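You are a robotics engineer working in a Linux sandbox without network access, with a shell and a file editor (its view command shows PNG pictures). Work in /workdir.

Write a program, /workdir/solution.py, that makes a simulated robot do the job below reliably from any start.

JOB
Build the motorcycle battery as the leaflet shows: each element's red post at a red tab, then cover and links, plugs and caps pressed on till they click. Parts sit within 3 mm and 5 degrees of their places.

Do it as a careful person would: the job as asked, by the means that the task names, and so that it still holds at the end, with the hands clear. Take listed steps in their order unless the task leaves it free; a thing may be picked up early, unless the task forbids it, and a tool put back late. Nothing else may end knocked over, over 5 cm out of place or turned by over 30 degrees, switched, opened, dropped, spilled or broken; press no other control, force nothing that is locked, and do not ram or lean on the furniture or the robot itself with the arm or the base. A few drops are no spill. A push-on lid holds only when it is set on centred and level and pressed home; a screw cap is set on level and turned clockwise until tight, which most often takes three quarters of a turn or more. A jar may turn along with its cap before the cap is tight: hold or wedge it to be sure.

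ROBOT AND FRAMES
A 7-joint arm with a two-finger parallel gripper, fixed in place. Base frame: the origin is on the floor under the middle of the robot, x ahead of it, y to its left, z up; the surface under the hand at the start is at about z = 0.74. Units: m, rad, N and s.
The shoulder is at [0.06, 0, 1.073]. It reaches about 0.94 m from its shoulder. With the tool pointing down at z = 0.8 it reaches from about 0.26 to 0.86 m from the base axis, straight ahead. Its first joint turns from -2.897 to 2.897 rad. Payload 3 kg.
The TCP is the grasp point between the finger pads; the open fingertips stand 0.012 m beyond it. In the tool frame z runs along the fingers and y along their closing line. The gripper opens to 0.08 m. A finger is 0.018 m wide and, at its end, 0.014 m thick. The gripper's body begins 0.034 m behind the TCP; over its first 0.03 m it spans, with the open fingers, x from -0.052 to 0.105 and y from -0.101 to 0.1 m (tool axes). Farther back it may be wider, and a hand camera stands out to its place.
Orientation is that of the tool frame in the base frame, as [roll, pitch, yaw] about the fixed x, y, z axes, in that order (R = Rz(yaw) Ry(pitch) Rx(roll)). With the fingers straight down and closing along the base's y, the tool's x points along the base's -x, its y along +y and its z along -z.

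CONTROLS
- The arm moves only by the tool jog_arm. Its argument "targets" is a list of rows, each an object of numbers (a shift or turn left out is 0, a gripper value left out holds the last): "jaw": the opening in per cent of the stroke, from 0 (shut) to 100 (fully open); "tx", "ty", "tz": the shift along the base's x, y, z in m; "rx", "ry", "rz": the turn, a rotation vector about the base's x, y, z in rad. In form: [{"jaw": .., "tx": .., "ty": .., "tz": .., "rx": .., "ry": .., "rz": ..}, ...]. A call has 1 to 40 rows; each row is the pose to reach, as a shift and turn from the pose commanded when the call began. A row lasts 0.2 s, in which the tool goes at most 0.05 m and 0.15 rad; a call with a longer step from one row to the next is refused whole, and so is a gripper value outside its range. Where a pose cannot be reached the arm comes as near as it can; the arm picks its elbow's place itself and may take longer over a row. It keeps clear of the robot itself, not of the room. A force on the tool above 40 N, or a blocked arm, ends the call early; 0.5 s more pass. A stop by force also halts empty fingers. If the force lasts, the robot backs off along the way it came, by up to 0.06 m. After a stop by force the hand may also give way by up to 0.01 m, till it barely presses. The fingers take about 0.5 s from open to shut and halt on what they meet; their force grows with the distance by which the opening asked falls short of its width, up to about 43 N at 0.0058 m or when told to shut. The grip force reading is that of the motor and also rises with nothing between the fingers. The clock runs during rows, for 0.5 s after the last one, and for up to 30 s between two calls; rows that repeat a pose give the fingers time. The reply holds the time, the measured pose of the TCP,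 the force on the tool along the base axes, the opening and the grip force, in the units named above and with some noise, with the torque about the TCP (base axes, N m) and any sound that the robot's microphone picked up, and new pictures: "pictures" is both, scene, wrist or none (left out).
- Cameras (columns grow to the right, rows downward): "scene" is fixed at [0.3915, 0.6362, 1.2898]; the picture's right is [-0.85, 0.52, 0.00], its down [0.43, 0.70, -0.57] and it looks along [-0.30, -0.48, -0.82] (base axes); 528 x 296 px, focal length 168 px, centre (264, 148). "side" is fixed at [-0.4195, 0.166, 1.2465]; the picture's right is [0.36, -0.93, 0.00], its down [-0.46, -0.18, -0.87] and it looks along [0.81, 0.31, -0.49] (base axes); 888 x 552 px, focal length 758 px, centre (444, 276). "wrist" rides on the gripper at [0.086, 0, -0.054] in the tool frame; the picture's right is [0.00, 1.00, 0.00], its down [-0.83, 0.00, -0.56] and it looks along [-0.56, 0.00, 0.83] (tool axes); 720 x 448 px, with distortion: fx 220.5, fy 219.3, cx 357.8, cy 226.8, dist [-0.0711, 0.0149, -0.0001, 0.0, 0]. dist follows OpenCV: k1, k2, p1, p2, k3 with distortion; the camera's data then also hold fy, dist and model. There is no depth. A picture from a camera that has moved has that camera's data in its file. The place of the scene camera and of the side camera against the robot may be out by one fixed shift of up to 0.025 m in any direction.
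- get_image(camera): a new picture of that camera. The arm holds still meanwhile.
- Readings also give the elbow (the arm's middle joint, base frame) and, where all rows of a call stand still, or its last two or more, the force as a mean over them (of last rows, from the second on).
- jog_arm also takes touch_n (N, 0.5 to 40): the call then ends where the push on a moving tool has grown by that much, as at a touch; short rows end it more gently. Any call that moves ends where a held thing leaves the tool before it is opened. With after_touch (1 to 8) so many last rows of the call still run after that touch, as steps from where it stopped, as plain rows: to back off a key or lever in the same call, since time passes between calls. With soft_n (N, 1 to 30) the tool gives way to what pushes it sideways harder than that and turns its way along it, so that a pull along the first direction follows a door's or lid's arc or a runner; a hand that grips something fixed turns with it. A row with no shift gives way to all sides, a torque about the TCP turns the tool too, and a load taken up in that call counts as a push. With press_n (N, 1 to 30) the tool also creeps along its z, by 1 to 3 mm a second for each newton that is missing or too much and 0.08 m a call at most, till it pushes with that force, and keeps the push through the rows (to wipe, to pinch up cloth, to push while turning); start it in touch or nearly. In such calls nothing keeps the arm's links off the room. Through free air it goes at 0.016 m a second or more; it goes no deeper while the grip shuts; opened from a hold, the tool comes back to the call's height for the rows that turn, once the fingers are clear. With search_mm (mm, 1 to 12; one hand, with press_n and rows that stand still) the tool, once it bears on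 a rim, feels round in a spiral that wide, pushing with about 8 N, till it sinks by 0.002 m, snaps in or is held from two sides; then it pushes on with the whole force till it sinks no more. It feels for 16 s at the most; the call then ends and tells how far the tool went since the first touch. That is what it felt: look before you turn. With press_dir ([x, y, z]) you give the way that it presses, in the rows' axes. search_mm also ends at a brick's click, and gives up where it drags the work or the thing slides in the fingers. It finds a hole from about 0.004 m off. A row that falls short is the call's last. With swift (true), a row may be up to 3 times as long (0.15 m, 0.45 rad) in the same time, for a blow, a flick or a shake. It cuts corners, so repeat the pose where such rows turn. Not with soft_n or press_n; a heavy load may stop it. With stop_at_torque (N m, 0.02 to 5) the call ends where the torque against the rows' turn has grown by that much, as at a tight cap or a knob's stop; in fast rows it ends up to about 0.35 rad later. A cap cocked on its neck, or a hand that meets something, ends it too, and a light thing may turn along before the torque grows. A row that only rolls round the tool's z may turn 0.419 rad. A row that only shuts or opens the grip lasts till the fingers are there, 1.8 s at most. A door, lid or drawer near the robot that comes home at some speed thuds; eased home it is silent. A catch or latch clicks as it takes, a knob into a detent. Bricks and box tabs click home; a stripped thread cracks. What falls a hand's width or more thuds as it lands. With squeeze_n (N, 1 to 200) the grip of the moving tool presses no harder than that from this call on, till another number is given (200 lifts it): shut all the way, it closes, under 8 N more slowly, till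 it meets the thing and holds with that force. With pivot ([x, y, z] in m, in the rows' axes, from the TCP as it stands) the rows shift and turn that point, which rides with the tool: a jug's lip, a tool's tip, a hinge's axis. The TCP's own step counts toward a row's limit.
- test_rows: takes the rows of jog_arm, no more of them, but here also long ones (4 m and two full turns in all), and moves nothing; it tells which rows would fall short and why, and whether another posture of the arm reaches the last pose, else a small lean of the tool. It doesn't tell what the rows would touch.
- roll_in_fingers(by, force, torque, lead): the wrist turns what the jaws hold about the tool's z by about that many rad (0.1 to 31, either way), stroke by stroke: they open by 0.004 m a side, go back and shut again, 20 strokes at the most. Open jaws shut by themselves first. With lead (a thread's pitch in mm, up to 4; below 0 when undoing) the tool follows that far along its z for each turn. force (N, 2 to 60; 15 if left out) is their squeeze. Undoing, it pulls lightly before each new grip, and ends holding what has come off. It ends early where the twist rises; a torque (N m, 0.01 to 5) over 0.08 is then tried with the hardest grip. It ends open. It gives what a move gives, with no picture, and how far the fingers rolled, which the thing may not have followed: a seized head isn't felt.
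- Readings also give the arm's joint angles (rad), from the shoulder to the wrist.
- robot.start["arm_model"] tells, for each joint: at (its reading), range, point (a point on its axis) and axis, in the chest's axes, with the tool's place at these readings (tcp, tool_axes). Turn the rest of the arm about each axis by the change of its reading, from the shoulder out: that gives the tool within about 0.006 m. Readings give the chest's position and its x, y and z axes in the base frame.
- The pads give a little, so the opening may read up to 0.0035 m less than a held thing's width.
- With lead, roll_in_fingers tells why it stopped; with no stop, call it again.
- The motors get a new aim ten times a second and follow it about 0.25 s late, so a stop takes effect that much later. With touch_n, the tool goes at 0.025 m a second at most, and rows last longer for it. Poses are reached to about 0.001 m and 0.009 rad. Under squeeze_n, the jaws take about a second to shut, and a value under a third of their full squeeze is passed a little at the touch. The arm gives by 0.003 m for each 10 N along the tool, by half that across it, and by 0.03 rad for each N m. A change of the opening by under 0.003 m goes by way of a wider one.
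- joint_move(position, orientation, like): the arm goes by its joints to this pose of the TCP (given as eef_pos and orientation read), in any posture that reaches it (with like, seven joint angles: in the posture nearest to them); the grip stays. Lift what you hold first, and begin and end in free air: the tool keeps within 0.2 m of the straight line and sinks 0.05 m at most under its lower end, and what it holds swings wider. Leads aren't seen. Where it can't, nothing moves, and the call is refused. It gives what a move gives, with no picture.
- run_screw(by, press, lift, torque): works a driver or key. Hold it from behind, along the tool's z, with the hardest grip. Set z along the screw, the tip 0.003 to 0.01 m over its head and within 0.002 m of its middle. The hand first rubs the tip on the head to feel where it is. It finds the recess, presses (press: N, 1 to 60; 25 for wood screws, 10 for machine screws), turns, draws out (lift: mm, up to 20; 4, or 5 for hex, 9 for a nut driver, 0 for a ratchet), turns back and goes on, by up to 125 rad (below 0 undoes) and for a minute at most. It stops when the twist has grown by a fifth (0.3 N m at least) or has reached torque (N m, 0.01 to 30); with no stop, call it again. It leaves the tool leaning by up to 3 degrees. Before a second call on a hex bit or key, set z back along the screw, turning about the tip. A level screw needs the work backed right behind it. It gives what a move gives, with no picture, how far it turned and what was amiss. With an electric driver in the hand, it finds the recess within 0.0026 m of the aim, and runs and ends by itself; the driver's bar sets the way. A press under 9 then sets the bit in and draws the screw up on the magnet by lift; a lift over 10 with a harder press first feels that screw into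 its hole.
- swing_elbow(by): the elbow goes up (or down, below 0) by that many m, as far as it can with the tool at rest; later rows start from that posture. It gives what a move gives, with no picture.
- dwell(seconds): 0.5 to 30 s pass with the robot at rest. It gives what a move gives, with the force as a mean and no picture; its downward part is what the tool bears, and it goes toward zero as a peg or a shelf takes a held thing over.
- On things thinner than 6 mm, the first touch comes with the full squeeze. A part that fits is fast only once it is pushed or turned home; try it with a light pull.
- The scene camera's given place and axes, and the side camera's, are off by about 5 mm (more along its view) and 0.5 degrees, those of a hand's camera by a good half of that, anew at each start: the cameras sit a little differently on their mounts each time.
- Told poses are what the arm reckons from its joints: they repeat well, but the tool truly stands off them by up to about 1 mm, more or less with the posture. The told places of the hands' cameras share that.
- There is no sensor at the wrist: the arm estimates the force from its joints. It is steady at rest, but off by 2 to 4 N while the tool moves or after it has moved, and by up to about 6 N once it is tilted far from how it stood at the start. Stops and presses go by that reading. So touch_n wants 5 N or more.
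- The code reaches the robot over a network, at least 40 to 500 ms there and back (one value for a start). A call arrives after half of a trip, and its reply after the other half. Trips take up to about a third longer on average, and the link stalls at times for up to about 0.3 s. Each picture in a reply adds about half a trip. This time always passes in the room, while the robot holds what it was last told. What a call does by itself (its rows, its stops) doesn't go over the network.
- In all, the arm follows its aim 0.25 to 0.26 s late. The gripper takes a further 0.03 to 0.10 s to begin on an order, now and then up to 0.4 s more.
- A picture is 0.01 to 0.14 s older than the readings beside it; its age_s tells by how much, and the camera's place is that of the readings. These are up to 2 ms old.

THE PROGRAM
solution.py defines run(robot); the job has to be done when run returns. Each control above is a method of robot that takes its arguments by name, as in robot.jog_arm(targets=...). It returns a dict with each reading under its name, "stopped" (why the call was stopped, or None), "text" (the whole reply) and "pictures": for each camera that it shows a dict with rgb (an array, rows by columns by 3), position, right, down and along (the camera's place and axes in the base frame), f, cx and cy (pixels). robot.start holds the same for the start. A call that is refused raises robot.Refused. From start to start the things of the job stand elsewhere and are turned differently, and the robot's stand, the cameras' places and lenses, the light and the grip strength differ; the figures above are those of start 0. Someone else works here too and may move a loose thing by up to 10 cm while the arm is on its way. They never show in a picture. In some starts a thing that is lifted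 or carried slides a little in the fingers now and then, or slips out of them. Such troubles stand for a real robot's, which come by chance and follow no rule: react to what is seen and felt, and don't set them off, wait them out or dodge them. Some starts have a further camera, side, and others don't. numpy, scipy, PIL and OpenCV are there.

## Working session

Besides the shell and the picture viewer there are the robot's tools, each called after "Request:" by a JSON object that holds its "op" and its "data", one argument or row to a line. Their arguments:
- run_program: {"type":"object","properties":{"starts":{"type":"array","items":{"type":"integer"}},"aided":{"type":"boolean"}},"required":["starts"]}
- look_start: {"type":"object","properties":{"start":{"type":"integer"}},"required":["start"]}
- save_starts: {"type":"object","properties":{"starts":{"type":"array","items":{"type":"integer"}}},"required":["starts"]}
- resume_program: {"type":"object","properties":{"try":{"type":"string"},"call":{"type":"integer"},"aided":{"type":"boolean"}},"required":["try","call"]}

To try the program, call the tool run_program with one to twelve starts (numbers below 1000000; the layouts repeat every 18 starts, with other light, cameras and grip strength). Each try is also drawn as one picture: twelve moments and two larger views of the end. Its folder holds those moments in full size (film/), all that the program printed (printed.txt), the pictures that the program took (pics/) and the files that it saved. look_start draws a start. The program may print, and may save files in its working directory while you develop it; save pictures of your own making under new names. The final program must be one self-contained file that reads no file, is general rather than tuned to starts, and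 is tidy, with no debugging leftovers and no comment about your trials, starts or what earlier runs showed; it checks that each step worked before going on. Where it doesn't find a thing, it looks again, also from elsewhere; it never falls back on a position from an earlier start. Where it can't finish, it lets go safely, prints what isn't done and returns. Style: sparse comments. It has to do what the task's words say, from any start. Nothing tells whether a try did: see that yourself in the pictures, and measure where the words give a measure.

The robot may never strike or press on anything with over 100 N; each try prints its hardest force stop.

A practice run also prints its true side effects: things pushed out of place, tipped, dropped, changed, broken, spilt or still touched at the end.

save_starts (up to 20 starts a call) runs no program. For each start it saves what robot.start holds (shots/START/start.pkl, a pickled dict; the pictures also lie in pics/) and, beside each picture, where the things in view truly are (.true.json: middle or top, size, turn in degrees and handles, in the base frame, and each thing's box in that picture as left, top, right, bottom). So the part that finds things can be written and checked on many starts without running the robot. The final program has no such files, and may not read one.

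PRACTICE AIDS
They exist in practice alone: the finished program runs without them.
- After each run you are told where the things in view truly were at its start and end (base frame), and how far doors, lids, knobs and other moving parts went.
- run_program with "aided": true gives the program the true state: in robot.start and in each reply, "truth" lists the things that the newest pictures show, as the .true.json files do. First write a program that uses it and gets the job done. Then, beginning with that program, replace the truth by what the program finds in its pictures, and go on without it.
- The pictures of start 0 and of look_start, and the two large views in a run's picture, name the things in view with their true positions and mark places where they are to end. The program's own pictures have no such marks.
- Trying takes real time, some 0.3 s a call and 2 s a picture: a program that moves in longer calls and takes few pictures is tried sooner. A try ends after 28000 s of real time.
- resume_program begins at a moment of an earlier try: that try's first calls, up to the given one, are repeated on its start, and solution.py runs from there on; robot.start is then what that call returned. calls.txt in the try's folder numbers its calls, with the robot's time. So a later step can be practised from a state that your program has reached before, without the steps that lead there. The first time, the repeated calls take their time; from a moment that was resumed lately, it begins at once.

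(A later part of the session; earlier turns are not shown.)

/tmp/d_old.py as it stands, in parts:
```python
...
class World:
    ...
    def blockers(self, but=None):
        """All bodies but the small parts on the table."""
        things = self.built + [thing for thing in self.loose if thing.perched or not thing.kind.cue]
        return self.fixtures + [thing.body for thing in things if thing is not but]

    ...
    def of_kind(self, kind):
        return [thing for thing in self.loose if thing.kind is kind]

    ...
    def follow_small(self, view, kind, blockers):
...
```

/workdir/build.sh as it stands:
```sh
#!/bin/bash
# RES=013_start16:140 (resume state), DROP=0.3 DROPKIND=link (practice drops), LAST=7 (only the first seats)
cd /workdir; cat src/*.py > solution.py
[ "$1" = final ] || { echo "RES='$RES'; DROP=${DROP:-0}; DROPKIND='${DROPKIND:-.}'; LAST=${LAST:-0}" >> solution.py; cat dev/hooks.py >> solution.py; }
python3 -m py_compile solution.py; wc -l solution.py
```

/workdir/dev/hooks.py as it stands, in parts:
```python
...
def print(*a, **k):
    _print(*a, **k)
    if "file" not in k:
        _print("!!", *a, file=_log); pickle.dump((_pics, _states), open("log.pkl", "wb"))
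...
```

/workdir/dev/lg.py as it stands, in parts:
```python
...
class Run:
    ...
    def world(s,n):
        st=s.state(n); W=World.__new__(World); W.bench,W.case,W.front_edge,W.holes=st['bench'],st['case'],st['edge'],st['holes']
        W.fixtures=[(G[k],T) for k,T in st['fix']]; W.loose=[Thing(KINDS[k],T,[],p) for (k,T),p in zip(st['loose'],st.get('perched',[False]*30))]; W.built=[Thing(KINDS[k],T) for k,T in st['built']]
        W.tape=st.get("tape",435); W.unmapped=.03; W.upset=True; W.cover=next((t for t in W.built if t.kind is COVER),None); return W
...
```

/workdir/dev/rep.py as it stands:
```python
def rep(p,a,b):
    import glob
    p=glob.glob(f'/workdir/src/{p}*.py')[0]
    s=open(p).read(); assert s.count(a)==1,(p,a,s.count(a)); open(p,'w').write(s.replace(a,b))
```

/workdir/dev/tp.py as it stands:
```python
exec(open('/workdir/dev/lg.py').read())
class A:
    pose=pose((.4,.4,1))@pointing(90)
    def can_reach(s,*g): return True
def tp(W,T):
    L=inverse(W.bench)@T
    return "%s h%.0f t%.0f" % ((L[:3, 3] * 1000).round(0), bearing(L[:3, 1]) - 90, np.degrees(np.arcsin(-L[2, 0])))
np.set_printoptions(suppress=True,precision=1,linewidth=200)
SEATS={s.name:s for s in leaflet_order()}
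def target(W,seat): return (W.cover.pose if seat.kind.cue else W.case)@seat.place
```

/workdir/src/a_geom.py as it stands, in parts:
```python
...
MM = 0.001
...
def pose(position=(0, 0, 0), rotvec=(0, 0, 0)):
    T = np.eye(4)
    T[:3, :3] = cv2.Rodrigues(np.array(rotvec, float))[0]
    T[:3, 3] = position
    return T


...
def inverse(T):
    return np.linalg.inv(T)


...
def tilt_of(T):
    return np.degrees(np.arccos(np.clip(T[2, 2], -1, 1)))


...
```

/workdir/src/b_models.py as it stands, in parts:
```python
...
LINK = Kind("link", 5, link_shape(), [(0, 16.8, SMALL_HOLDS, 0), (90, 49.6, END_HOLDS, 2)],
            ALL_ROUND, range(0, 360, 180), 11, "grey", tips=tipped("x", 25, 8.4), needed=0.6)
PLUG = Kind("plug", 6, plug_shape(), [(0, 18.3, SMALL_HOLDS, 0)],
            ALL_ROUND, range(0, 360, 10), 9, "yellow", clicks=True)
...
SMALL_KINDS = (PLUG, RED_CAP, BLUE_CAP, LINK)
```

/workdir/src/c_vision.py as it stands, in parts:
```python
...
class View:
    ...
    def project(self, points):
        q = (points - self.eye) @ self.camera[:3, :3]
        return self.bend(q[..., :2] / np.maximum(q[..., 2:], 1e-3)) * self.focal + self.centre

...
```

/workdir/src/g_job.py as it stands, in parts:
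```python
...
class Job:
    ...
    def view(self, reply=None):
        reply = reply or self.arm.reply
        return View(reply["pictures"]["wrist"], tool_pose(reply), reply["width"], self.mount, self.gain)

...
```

```bash
cd /workdir && cat > dev/cmp_obs.py <<'E'
exec(open('/workdir/dev/tp.py').read())
import re
NEW=World
g=dict(G); exec(open('/tmp/d_old.py').read(),g); g['Thing']=Thing; OLD=g['World']
def desc(W,ts): return [(t.kind.name,((inverse(W.bench)@pose(t.middle))[:3,3]*1000).round(0).tolist(),round(tilt_of(t.pose))) for t in ts]
for name in sys.argv[1:]:
    R=Run(name); L=open(R.d+'/trace.txt').read().split('\n')
    ns=[int(L[i-1].split()[0]) for i in range(1,len(L)) if L[i].startswith('   saw') and L[i-1][:1].isdigit()]
    nd=0
    for n in ns[1:]:
        if n not in R.pics: continue
        res=[]
        for cls in (OLD,NEW):
            W=R.world(n-1); W.__class__=cls; v=R.view(n)
            W.built=R.world(n).built; W.loose=[t for t in W.loose if t.kind.cue]+[t for t in R.world(n).loose if not t.kind.cue]
            for k in SMALL_KINDS: W.follow_small(v,k,W.blockers())
            res.append([t for t in W.loose if t.kind.cue])
        same=lambda a,b: a.kind is b.kind and np.linalg.norm(a.middle-b.middle)<2*MM and abs(tilt_of(a.pose)-tilt_of(b.pose))<10
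        a=[x for x in res[0] if not any(same(x,y) for y in res[1])]; b=[x for x in res[1] if not any(same(x,y) for y in res[0])]
        if a or b: nd+=1; print(name,n,'old',desc(W,a),'new',desc(W,b),flush=True)
    print(name,len(ns),'views',nd,'differ',flush=True)
E
export OMP_NUM_THREADS=1 OPENBLAS_NUM_THREADS=1
(timeout 560 python3 dev/cmp_obs.py 031_start71 031_start58 031_start66 031_start67 031_start68 031_start69 > /tmp/c1.txt 2>&1 &
timeout 560 python3 dev/cmp_obs.py 031_start60 031_start70 031_start72 031_start73 031_start74 031_start75 > /tmp/c2.txt 2>&1; wait); cut -c1-230 /tmp/c1.txt /tmp/c2.txt
```

```text
031_start71 11 old [('plug', [148.0, -136.0, 18.0], 0)] new []
031_start71 273 old [('plug', [147.0, -136.0, 18.0], 0), ('link', [294.0, -114.0, 8.0], 90)] new [('plug', [145.0, -136.0, 18.0], 0)]
031_start71 276 old [('link', [294.0, -114.0, 8.0], 90)] new []
031_start71 293 old [('link', [366.0, -88.0, 8.0], 90)] new []
031_start71 300 old [('link', [366.0, -88.0, 8.0], 90)] new []
031_start71 306 old [('link', [366.0, -88.0, 8.0], 90)] new []
031_start71 312 old [('link', [366.0, -88.0, 8.0], 90)] new []
031_start71 318 old [('link', [366.0, -88.0, 8.0], 90)] new []
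031_start71 321 old [('link', [366.0, -88.0, 8.0], 90)] new []
031_start71 324 old [('link', [366.0, -88.0, 8.0], 90)] new []
031_start71 330 old [('link', [366.0, -88.0, 8.0], 90)] new []
031_start71 336 old [('link', [366.0, -88.0, 8.0], 90)] new []
031_start71 342 old [('link', [366.0, -88.0, 8.0], 90)] new []
031_start71 345 old [('link', [366.0, -88.0, 8.0], 90)] new []
031_start71 359 old [('link', [366.0, -87.0, 8.0], 90)] new []
031_start71 365 old [('link', [366.0, -87.0, 8.0], 90)] new []
031_start71 368 old [('link', [366.0, -87.0, 8.0], 90), ('plug', [129.0, -127.0, 9.0], 90)] new []
031_start71 371 old [('link', [366.0, -88.0, 8.0], 90)] new []
031_start71 374 old [('plug', [130.0, -129.0, 9.0], 90)] new []
031_start71 377 old [('link', [366.0, -88.0, 8.0], 90)] new []
031_start71 380 old [('link', [366.0, -88.0, 8.0], 90), ('plug', [129.0, -127.0, 9.0], 90)] new []
031_start71 383 old [('link', [366.0, -88.0, 8.0], 90)] new []
031_start71 386 old [('plug', [129.0, -129.0, 9.0], 90)] new []
031_start71 76 views 23 differ
031_start58 16 old [('plug', [229.0, -126.0, 9.0], 90)] new []
031_start58 209 old [('plug', [91.0, -136.0, 9.0], 90)] new [('plug', [102.0, -134.0, 18.0], 0)]
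031_start58 224 old [('plug', [236.0, -133.0, 9.0], 90), ('plug', [133.0, -133.0, 9.0], 90)] new [('plug', [238.0, -134.0, 18.0], 0), ('plug', [146.0, -133.0, 18.0], 0)]
031_start58 352 old [('link', [-92.0, -164.0, 8.0], 90)] new [('link', [-81.0, -174.0, 8.0], 90)]
031_start58 386 old [('plug', [90.0, -128.0, 9.0], 90)] new []
031_start58 403 old [('plug', [149.0, -133.0, 18.0], 0)] new []
031_start58 437 old [('plug', [223.0, -121.0, 9.0], 90), ('plug', [136.0, -127.0, 13.0], 0)] new [('plug', [146.0, -132.0, 18.0], 0)]
031_start58 447 old [('plug', [236.0, -132.0, 9.0], 90)] new [('plug', [238.0, -133.0, 18.0], 0)]
031_start58 482 old [('plug', [40.0, -191.0, 9.0], 90)] new [('plug', [36.0, -191.0, 13.0], 0)]
031_start58 69 views 9 differ
031_start66 31 views 0 differ
031_start67 167 old [('plug', [237.0, -135.0, 18.0], 0)] new []
031_start67 31 views 1 differ
031_start68 33 views 0 differ
031_start69 11 old [('plug', [102.0, -136.0, 18.0], 0)] new []
031_start69 29 views 1 differ
031_start60 41 views 0 differ
031_start70 31 views 0 differ
031_start72 11 old [('plug', [148.0, -136.0, 18.0], 0)] new []
031_start72 40 views 1 differ
031_start73 86 old [('blue cap', [-47.0, -173.0, 9.0], 90)] new [('blue cap', [-49.0, -173.0, 13.0], 0)]
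031_start73 33 views 1 differ
031_start74 36 views 0 differ
031_start75 12 old [('plug', [101.0, -188.0, 14.0], 180)] new [('plug', [100.0, -188.0, 13.0], 0)]
031_start75 183 old [('plug', [136.0, -135.0, 9.0], 90)] new [('plug', [146.0, -133.0, 18.0], 0)]
031_start75 198 old [('plug', [137.0, -134.0, 9.0], 90)] new [('plug', [147.0, -133.0, 18.0], 0)]
031_start75 230 old [('plug', [133.0, -132.0, 9.0], 90), ('plug', [184.0, -131.0, 9.0], 90)] new [('plug', [146.0, -133.0, 18.0], 0), ('plug', [192.0, -133.0, 18.0], 0)]
031_start75 350 old [('plug', [150.0, -135.0, 18.0], 0)] new []
031_start75 43 views 5 differ
```

```bash
cd /workdir && cat > /tmp/a.py <<'E'
exec(open('/workdir/dev/tp.py').read())
NEW=World
g=dict(G); exec(open('/tmp/d_old.py').read(),g); g['Thing']=Thing; OLD=g['World']
def desc(W,ts): return sorted((((inverse(W.bench)@pose(t.middle))[:3,3]*1000).round(0).astype(int).tolist(),round(tilt_of(t.pose))) for t in ts)
for name,n,K in (('031_start71',11,PLUG),('031_start67',167,PLUG),('031_start69',11,PLUG),('031_start75',350,PLUG),('031_start58',403,PLUG),('031_start58',352,LINK)):
    R=Run(name); print(name,n); W=R.world(n-1); print('  before',desc(W,W.of_kind(K)))
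    for cls in (OLD,NEW):
        W=R.world(n-1); W.__class__=cls; v=R.view(n)
        W.built=R.world(n).built; W.loose=[t for t in W.loose if t.kind.cue]+[t for t in R.world(n).loose if not t.kind.cue]
        for k in SMALL_KINDS: W.follow_small(v,k,W.blockers())
        print('  after ',desc(W,W.of_kind(K)))
    print('  holes',[((inverse(W.bench)@h)[:3,3]*1000).round(0).astype(int).tolist() for h in W.holes])
E
python3 /tmp/a.py; grep -n "EXAMINE link\|plan link" runs/031_start58/trace.txt | cut -c1-150 | tail -12
```

```text
031_start71 11
  before [([-67, -199, 13], 0), ([12, -95, 13], 0), ([48, -188, 13], 0), ([122, -100, 13], 0), ([148, -136, 18], 0)]
  after  [([-68, -198, 13], 0), ([11, -96, 13], 0), ([48, -187, 13], 0), ([120, -99, 13], 0), ([148, -136, 18], 0), ([162, -132, 9], 90)]
  after  [([-68, -198, 13], 0), ([11, -96, 13], 0), ([48, -187, 13], 0), ([120, -99, 13], 0), ([162, -132, 9], 90)]
  holes [[13, -136, 4], [58, -136, 4], [103, -136, 4], [148, -136, 4], [193, -136, 4], [238, -136, 4]]
031_start67 167
  before [([-36, -209, 13], 0), ([20, -186, 13], 0), ([63, -191, 13], 0), ([136, -174, 9], 90), ([186, -193, 13], 0), ([237, -135, 18], 0)]
  after  [([-36, -209, 13], 0), ([20, -186, 13], 0), ([63, -191, 13], 0), ([138, -172, 9], 90), ([186, -193, 13], 0), ([222, -146, 9], 90), ([237, -135, 18], 0)]
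  after  [([-36, -209, 13], 0), ([20, -186, 13], 0), ([63, -191, 13], 0), ([138, -172, 9], 90), ([186, -193, 13], 0), ([222, -146, 9], 90)]
  holes [[13, -136, 4], [58, -136, 4], [103, -136, 4], [148, -136, 4], [193, -136, 4], [238, -137, 4]]
031_start69 11
  before [([-107, -196, 13], 0), ([22, -191, 13], 0), ([102, -136, 18], 0), ([192, -136, 18], 0), ([225, -193, 13], 0)]
  after  [([-108, -196, 13], 0), ([22, -191, 13], 0), ([102, -136, 18], 0), ([114, -132, 9], 90), ([192, -136, 18], 0), ([225, -193, 13], 0)]
  after  [([-108, -196, 13], 0), ([22, -191, 13], 0), ([114, -132, 9], 90), ([192, -136, 18], 0), ([225, -193, 13], 0)]
  holes [[13, -136, 4], [58, -136, 4], [103, -136, 4], [148, -136, 4], [193, -136, 4], [238, -136, 4]]
031_start75 350
  before [([-26, -202, 13], 0), ([22, -192, 13], 0), ([101, -189, 13], 0), ([150, -135, 18], 0), ([163, -129, 13], 0), ([207, -132, 13], 0), ([282, -186, 13], 0)]
  after  [([-26, -202, 13], 0), ([22, -192, 13], 0), ([99, -186, 13], 0), ([138, -126, 9], 90), ([150, -135, 18], 0), ([193, -133, 18], 0), ([281, -186, 13], 0)]
  after  [([-26, -202, 13], 0), ([22, -192, 13], 0), ([99, -186, 13], 0), ([138, -126, 9], 90), ([193, -133, 18], 0), ([281, -186, 13], 0)]
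  holes [[12, -136, 4], [57, -136, 4], [102, -136, 4], [147, -136, 4], [192, -136, 4], [237, -136, 4]]
031_start58 403
  before [([10, -104, 13], 0), ([36, -189, 13], 0), ([104, -134, 18], 0), ([149, -133, 18], 0), ([238, -133, 18], 0), ([269, -204, 13], 0)]
  after  [([10, -104, 13], 0), ([36, -189, 13], 0), ([104, -133, 18], 0), ([135, -125, 9], 90), ([149, -133, 18], 0), ([238, -133, 18], 0), ([269, -204, 13], 0)]
  after  [([10, -104, 13], 0), ([36, -189, 13], 0), ([104, -133, 18], 0), ([135, -125, 9], 90), ([238, -133, 18], 0), ([269, -204, 13], 0)]
  holes [[13, -136, 4], [58, -136, 4], [103, -136, 4], [148, -136, 4], [193, -136, 4], [238, -136, 4]]
031_start58 352
  before [([-81, -174, 8], 90), ([457, -64, 11], 0)]
  after  [([-92, -164, 8], 90), ([457, -64, 11], 0)]
  after  [([-81, -174, 8], 90), ([457, -64, 11], 0)]
  holes [[13, -136, 4], [58, -136, 4], [103, -136, 4], [148, -136, 4], [193, -136, 4], [238, -136, 4]]
396:   plan link [ -92.4 -164.3    8.4] up0 cost33.7 pick [ -86.7 -169.2   15.9] h-221 t-5 place [ 367.5 -156.    15.9] h-180 t-5 stopover cpu3.3
412:   plan link [ 377.  -156.1    8.4] up0 cost27.2 pick [ 369.5 -156.2   15.9] h-179 t-5 place [ -56.2 -149.5   15.9] h60 t-5 stopover cpu4.3
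415:   plan link [ 376.1 -156.2    8.4] up0 cost26.9 pick [ 368.6 -156.4   15.9] h-179 t-5 place [ 327.5 -156.    15.9] h0 t-5 stopover cpu3.7
430:   plan link [ 320.  -155.6    8.4] up0 cost19.2 pick [ 321.5 -155.6   15.9] h-180 t-25 place [ 380.  -158.6   15.8] h-270 t40 stopover cpu3.8
433:   plan link [ 319.7 -155.3    8.4] up0 cost19.0 pick [ 321.2 -155.3   15.9] h-180 t-25 place [ 380.  -158.6   15.8] h-270 t40 stopover cpu2.6
447:   plan link [ 380.4 -158.2   11.5] up1 cost1.8 pick [ 380.4 -158.2   26. ] h-1 t5 place [-33.  -25.1 139.6] h-180 t5 seat cpu0.3
450:   plan link [ 380.2 -157.9   11.5] up1 cost1.6 pick [ 380.2 -157.9   26. ] h-1 t5 place [-33.  -25.1 139.6] h-180 t5 seat cpu0.2
469:   plan link [457.2 -63.5  11.5] up1 cost58.8 pick [451.8 -69.   23. ] h-135 t-40 place [352.3 -96.   23. ] h-180 t-40 pinch cpu3.5
472:   plan link [455.7 -63.6  11.5] up1 cost58.2 pick [450.2 -69.1  20. ] h-135 t-40 place [ 334.5 -101.5   20. ] h-135 t-40 pinch cpu3.5
490:   EXAMINE link [341.  -95.3  11.6] sup0.89 n575 [] cpu4.6
491:   plan link [339.9 -96.8  12. ] up1 cost1.7 pick [339.9 -96.9  25. ] h45 t5 place [ 33.8 -25.5 138.5] h-180 t5 seat cpu0.2
495:   plan link [339.9 -96.6  11.5] up1 cost1.6 pick [339.9 -96.6  24.5] h45 t5 place [ 33.8 -25.5 138.5] h-180 t5 seat cpu0.3
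```

```bash
cd /workdir && cp /tmp/d_old.py src/d_world.py && python3 - <<'E'
import sys; sys.path.insert(0,'dev')
from rep import rep
rep('d_','''        earlier = list(dict.fromkeys(old for thing in nearby for old in thing.views))
''','''        guesses += [old.pose for old in nearby if np.linalg.norm(pixels - view.project(old.middle), axis=1).min() < 3]
        earlier = list(dict.fromkeys(old for thing in nearby for old in thing.views))
''')
E
diff -r src backup/src_031
export OMP_NUM_THREADS=1 OPENBLAS_NUM_THREADS=1
(timeout 560 python3 dev/cmp_obs.py 031_start71 031_start58 031_start66 031_start67 031_start68 031_start69 > /tmp/c1.txt 2>&1 &
timeout 560 python3 dev/cmp_obs.py 031_start60 031_start70 031_start72 031_start73 031_start74 031_start75 > /tmp/c2.txt 2>&1; wait); cut -c1-230 /tmp/c1.txt /tmp/c2.txt
```

```text
diff -r src/d_world.py backup/src_031/d_world.py
383d382
<         guesses += [old.pose for old in nearby if np.linalg.norm(pixels - view.project(old.middle), axis=1).min() < 3]
031_start71 273 old [('plug', [147.0, -136.0, 18.0], 0), ('link', [294.0, -114.0, 8.0], 90)] new [('plug', [145.0, -136.0, 18.0], 0)]
031_start71 312 old [('link', [366.0, -88.0, 8.0], 90)] new []
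031_start71 324 old [('link', [366.0, -88.0, 8.0], 90)] new []
031_start71 336 old [('link', [366.0, -88.0, 8.0], 90)] new []
031_start71 349 old [('plug', [134.0, -130.0, 13.0], 0)] new [('plug', [145.0, -135.0, 18.0], 0)]
031_start71 359 old [('link', [366.0, -87.0, 8.0], 90)] new []
031_start71 371 old [('link', [366.0, -88.0, 8.0], 90)] new []
031_start71 383 old [('link', [366.0, -88.0, 8.0], 90)] new []
031_start71 76 views 8 differ
031_start58 16 old [('plug', [229.0, -126.0, 9.0], 90)] new []
031_start58 209 old [('plug', [91.0, -136.0, 9.0], 90)] new [('plug', [102.0, -134.0, 18.0], 0)]
031_start58 224 old [('plug', [236.0, -133.0, 9.0], 90), ('plug', [133.0, -133.0, 9.0], 90)] new [('plug', [238.0, -134.0, 18.0], 0), ('plug', [146.0, -133.0, 18.0], 0)]
031_start58 342 old [('plug', [255.0, -126.0, 13.0], 0), ('plug', [162.0, -126.0, 13.0], 0), ('plug', [115.0, -126.0, 13.0], 0)] new []
031_start58 349 old [('plug', [115.0, -126.0, 13.0], 0)] new [('plug', [117.0, -135.0, 13.0], 0)]
031_start58 352 old [('link', [-92.0, -164.0, 8.0], 90)] new [('link', [-81.0, -174.0, 8.0], 90)]
031_start58 386 old [('plug', [90.0, -128.0, 9.0], 90)] new []
031_start58 437 old [('plug', [223.0, -121.0, 9.0], 90), ('plug', [136.0, -127.0, 13.0], 0)] new [('plug', [146.0, -132.0, 18.0], 0)]
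031_start58 447 old [('plug', [236.0, -132.0, 9.0], 90)] new [('plug', [238.0, -133.0, 18.0], 0)]
031_start58 482 old [('plug', [40.0, -191.0, 9.0], 90)] new [('plug', [36.0, -191.0, 13.0], 0)]
031_start58 69 views 10 differ
031_start66 31 views 0 differ
031_start67 31 views 0 differ
031_start68 33 views 0 differ
031_start69 29 views 0 differ
031_start60 41 views 0 differ
031_start70 31 views 0 differ
031_start72 20 old [('link', [167.0, -74.0, 11.0], 0)] new [('link', [166.0, -72.0, 11.0], 0)]
031_start72 40 views 1 differ
031_start73 86 old [('blue cap', [-47.0, -173.0, 9.0], 90)] new [('blue cap', [-49.0, -173.0, 13.0], 0)]
031_start73 33 views 1 differ
031_start74 36 views 0 differ
031_start75 12 old [('plug', [101.0, -188.0, 14.0], 180)] new [('plug', [100.0, -188.0, 13.0], 0)]
031_start75 183 old [('plug', [136.0, -135.0, 9.0], 90)] new [('plug', [146.0, -133.0, 18.0], 0)]
031_start75 198 old [('plug', [137.0, -134.0, 9.0], 90)] new [('plug', [147.0, -133.0, 18.0], 0)]
031_start75 230 old [('plug', [133.0, -132.0, 9.0], 90), ('plug', [184.0, -131.0, 9.0], 90)] new [('plug', [146.0, -133.0, 18.0], 0), ('plug', [192.0, -133.0, 18.0], 0)]
031_start75 43 views 4 differ
```

```bash
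cd /workdir && python3 - <<'E'
import sys; sys.path.insert(0,'dev')
from rep import rep
rep('g_','''if view in other.views and np.linalg.norm(other.middle - expected) < 15 * MM]''','''if view in other.views and np.linalg.norm(other.middle - expected) < 20 * MM]''')
E
./build.sh final; grep -c "DEV HOOKS" solution.py; awk 'length>120' solution.py | wc -l; cp -r src backup/src_032; cp solution.py backup/solution_032.py; md5sum solution.py; cat src/a_geom.py | sed -n 1,40p; grep -n "open(\|pickle\|imwrite\|truth\|start[0-9]" solution.py
```

```text
2151 solution.py
0
0
f528e30c0d9caac28129095016e63075  solution.py
"""Builds the motorcycle battery of the leaflet, by the hand's camera and by touch.

The bench frame has its origin on the table under the middle of the case, x along the case and y away from the robot.
"""
import copy
import itertools
from dataclasses import dataclass, field
from functools import cached_property, lru_cache

import cv2
import numpy as np
from scipy.ndimage import grey_dilation, map_coordinates
from scipy.spatial.transform import Rotation

MM = 0.001
UP = np.array([0.0, 0.0, 1.0])
TABLE = 0.74


class Trouble(Exception):
    """A step did not go as planned, and may be tried again."""


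class FellShort(Trouble):
    """The arm did not get to where it was sent."""


class Stuck(Exception):
    """The job can't be finished."""


# ---------------------------------------------------------------- poses

def pose(position=(0, 0, 0), rotvec=(0, 0, 0)):
    T = np.eye(4)
    T[:3, :3] = cv2.Rodrigues(np.array(rotvec, float))[0]
    T[:3, 3] = position
    return T
```

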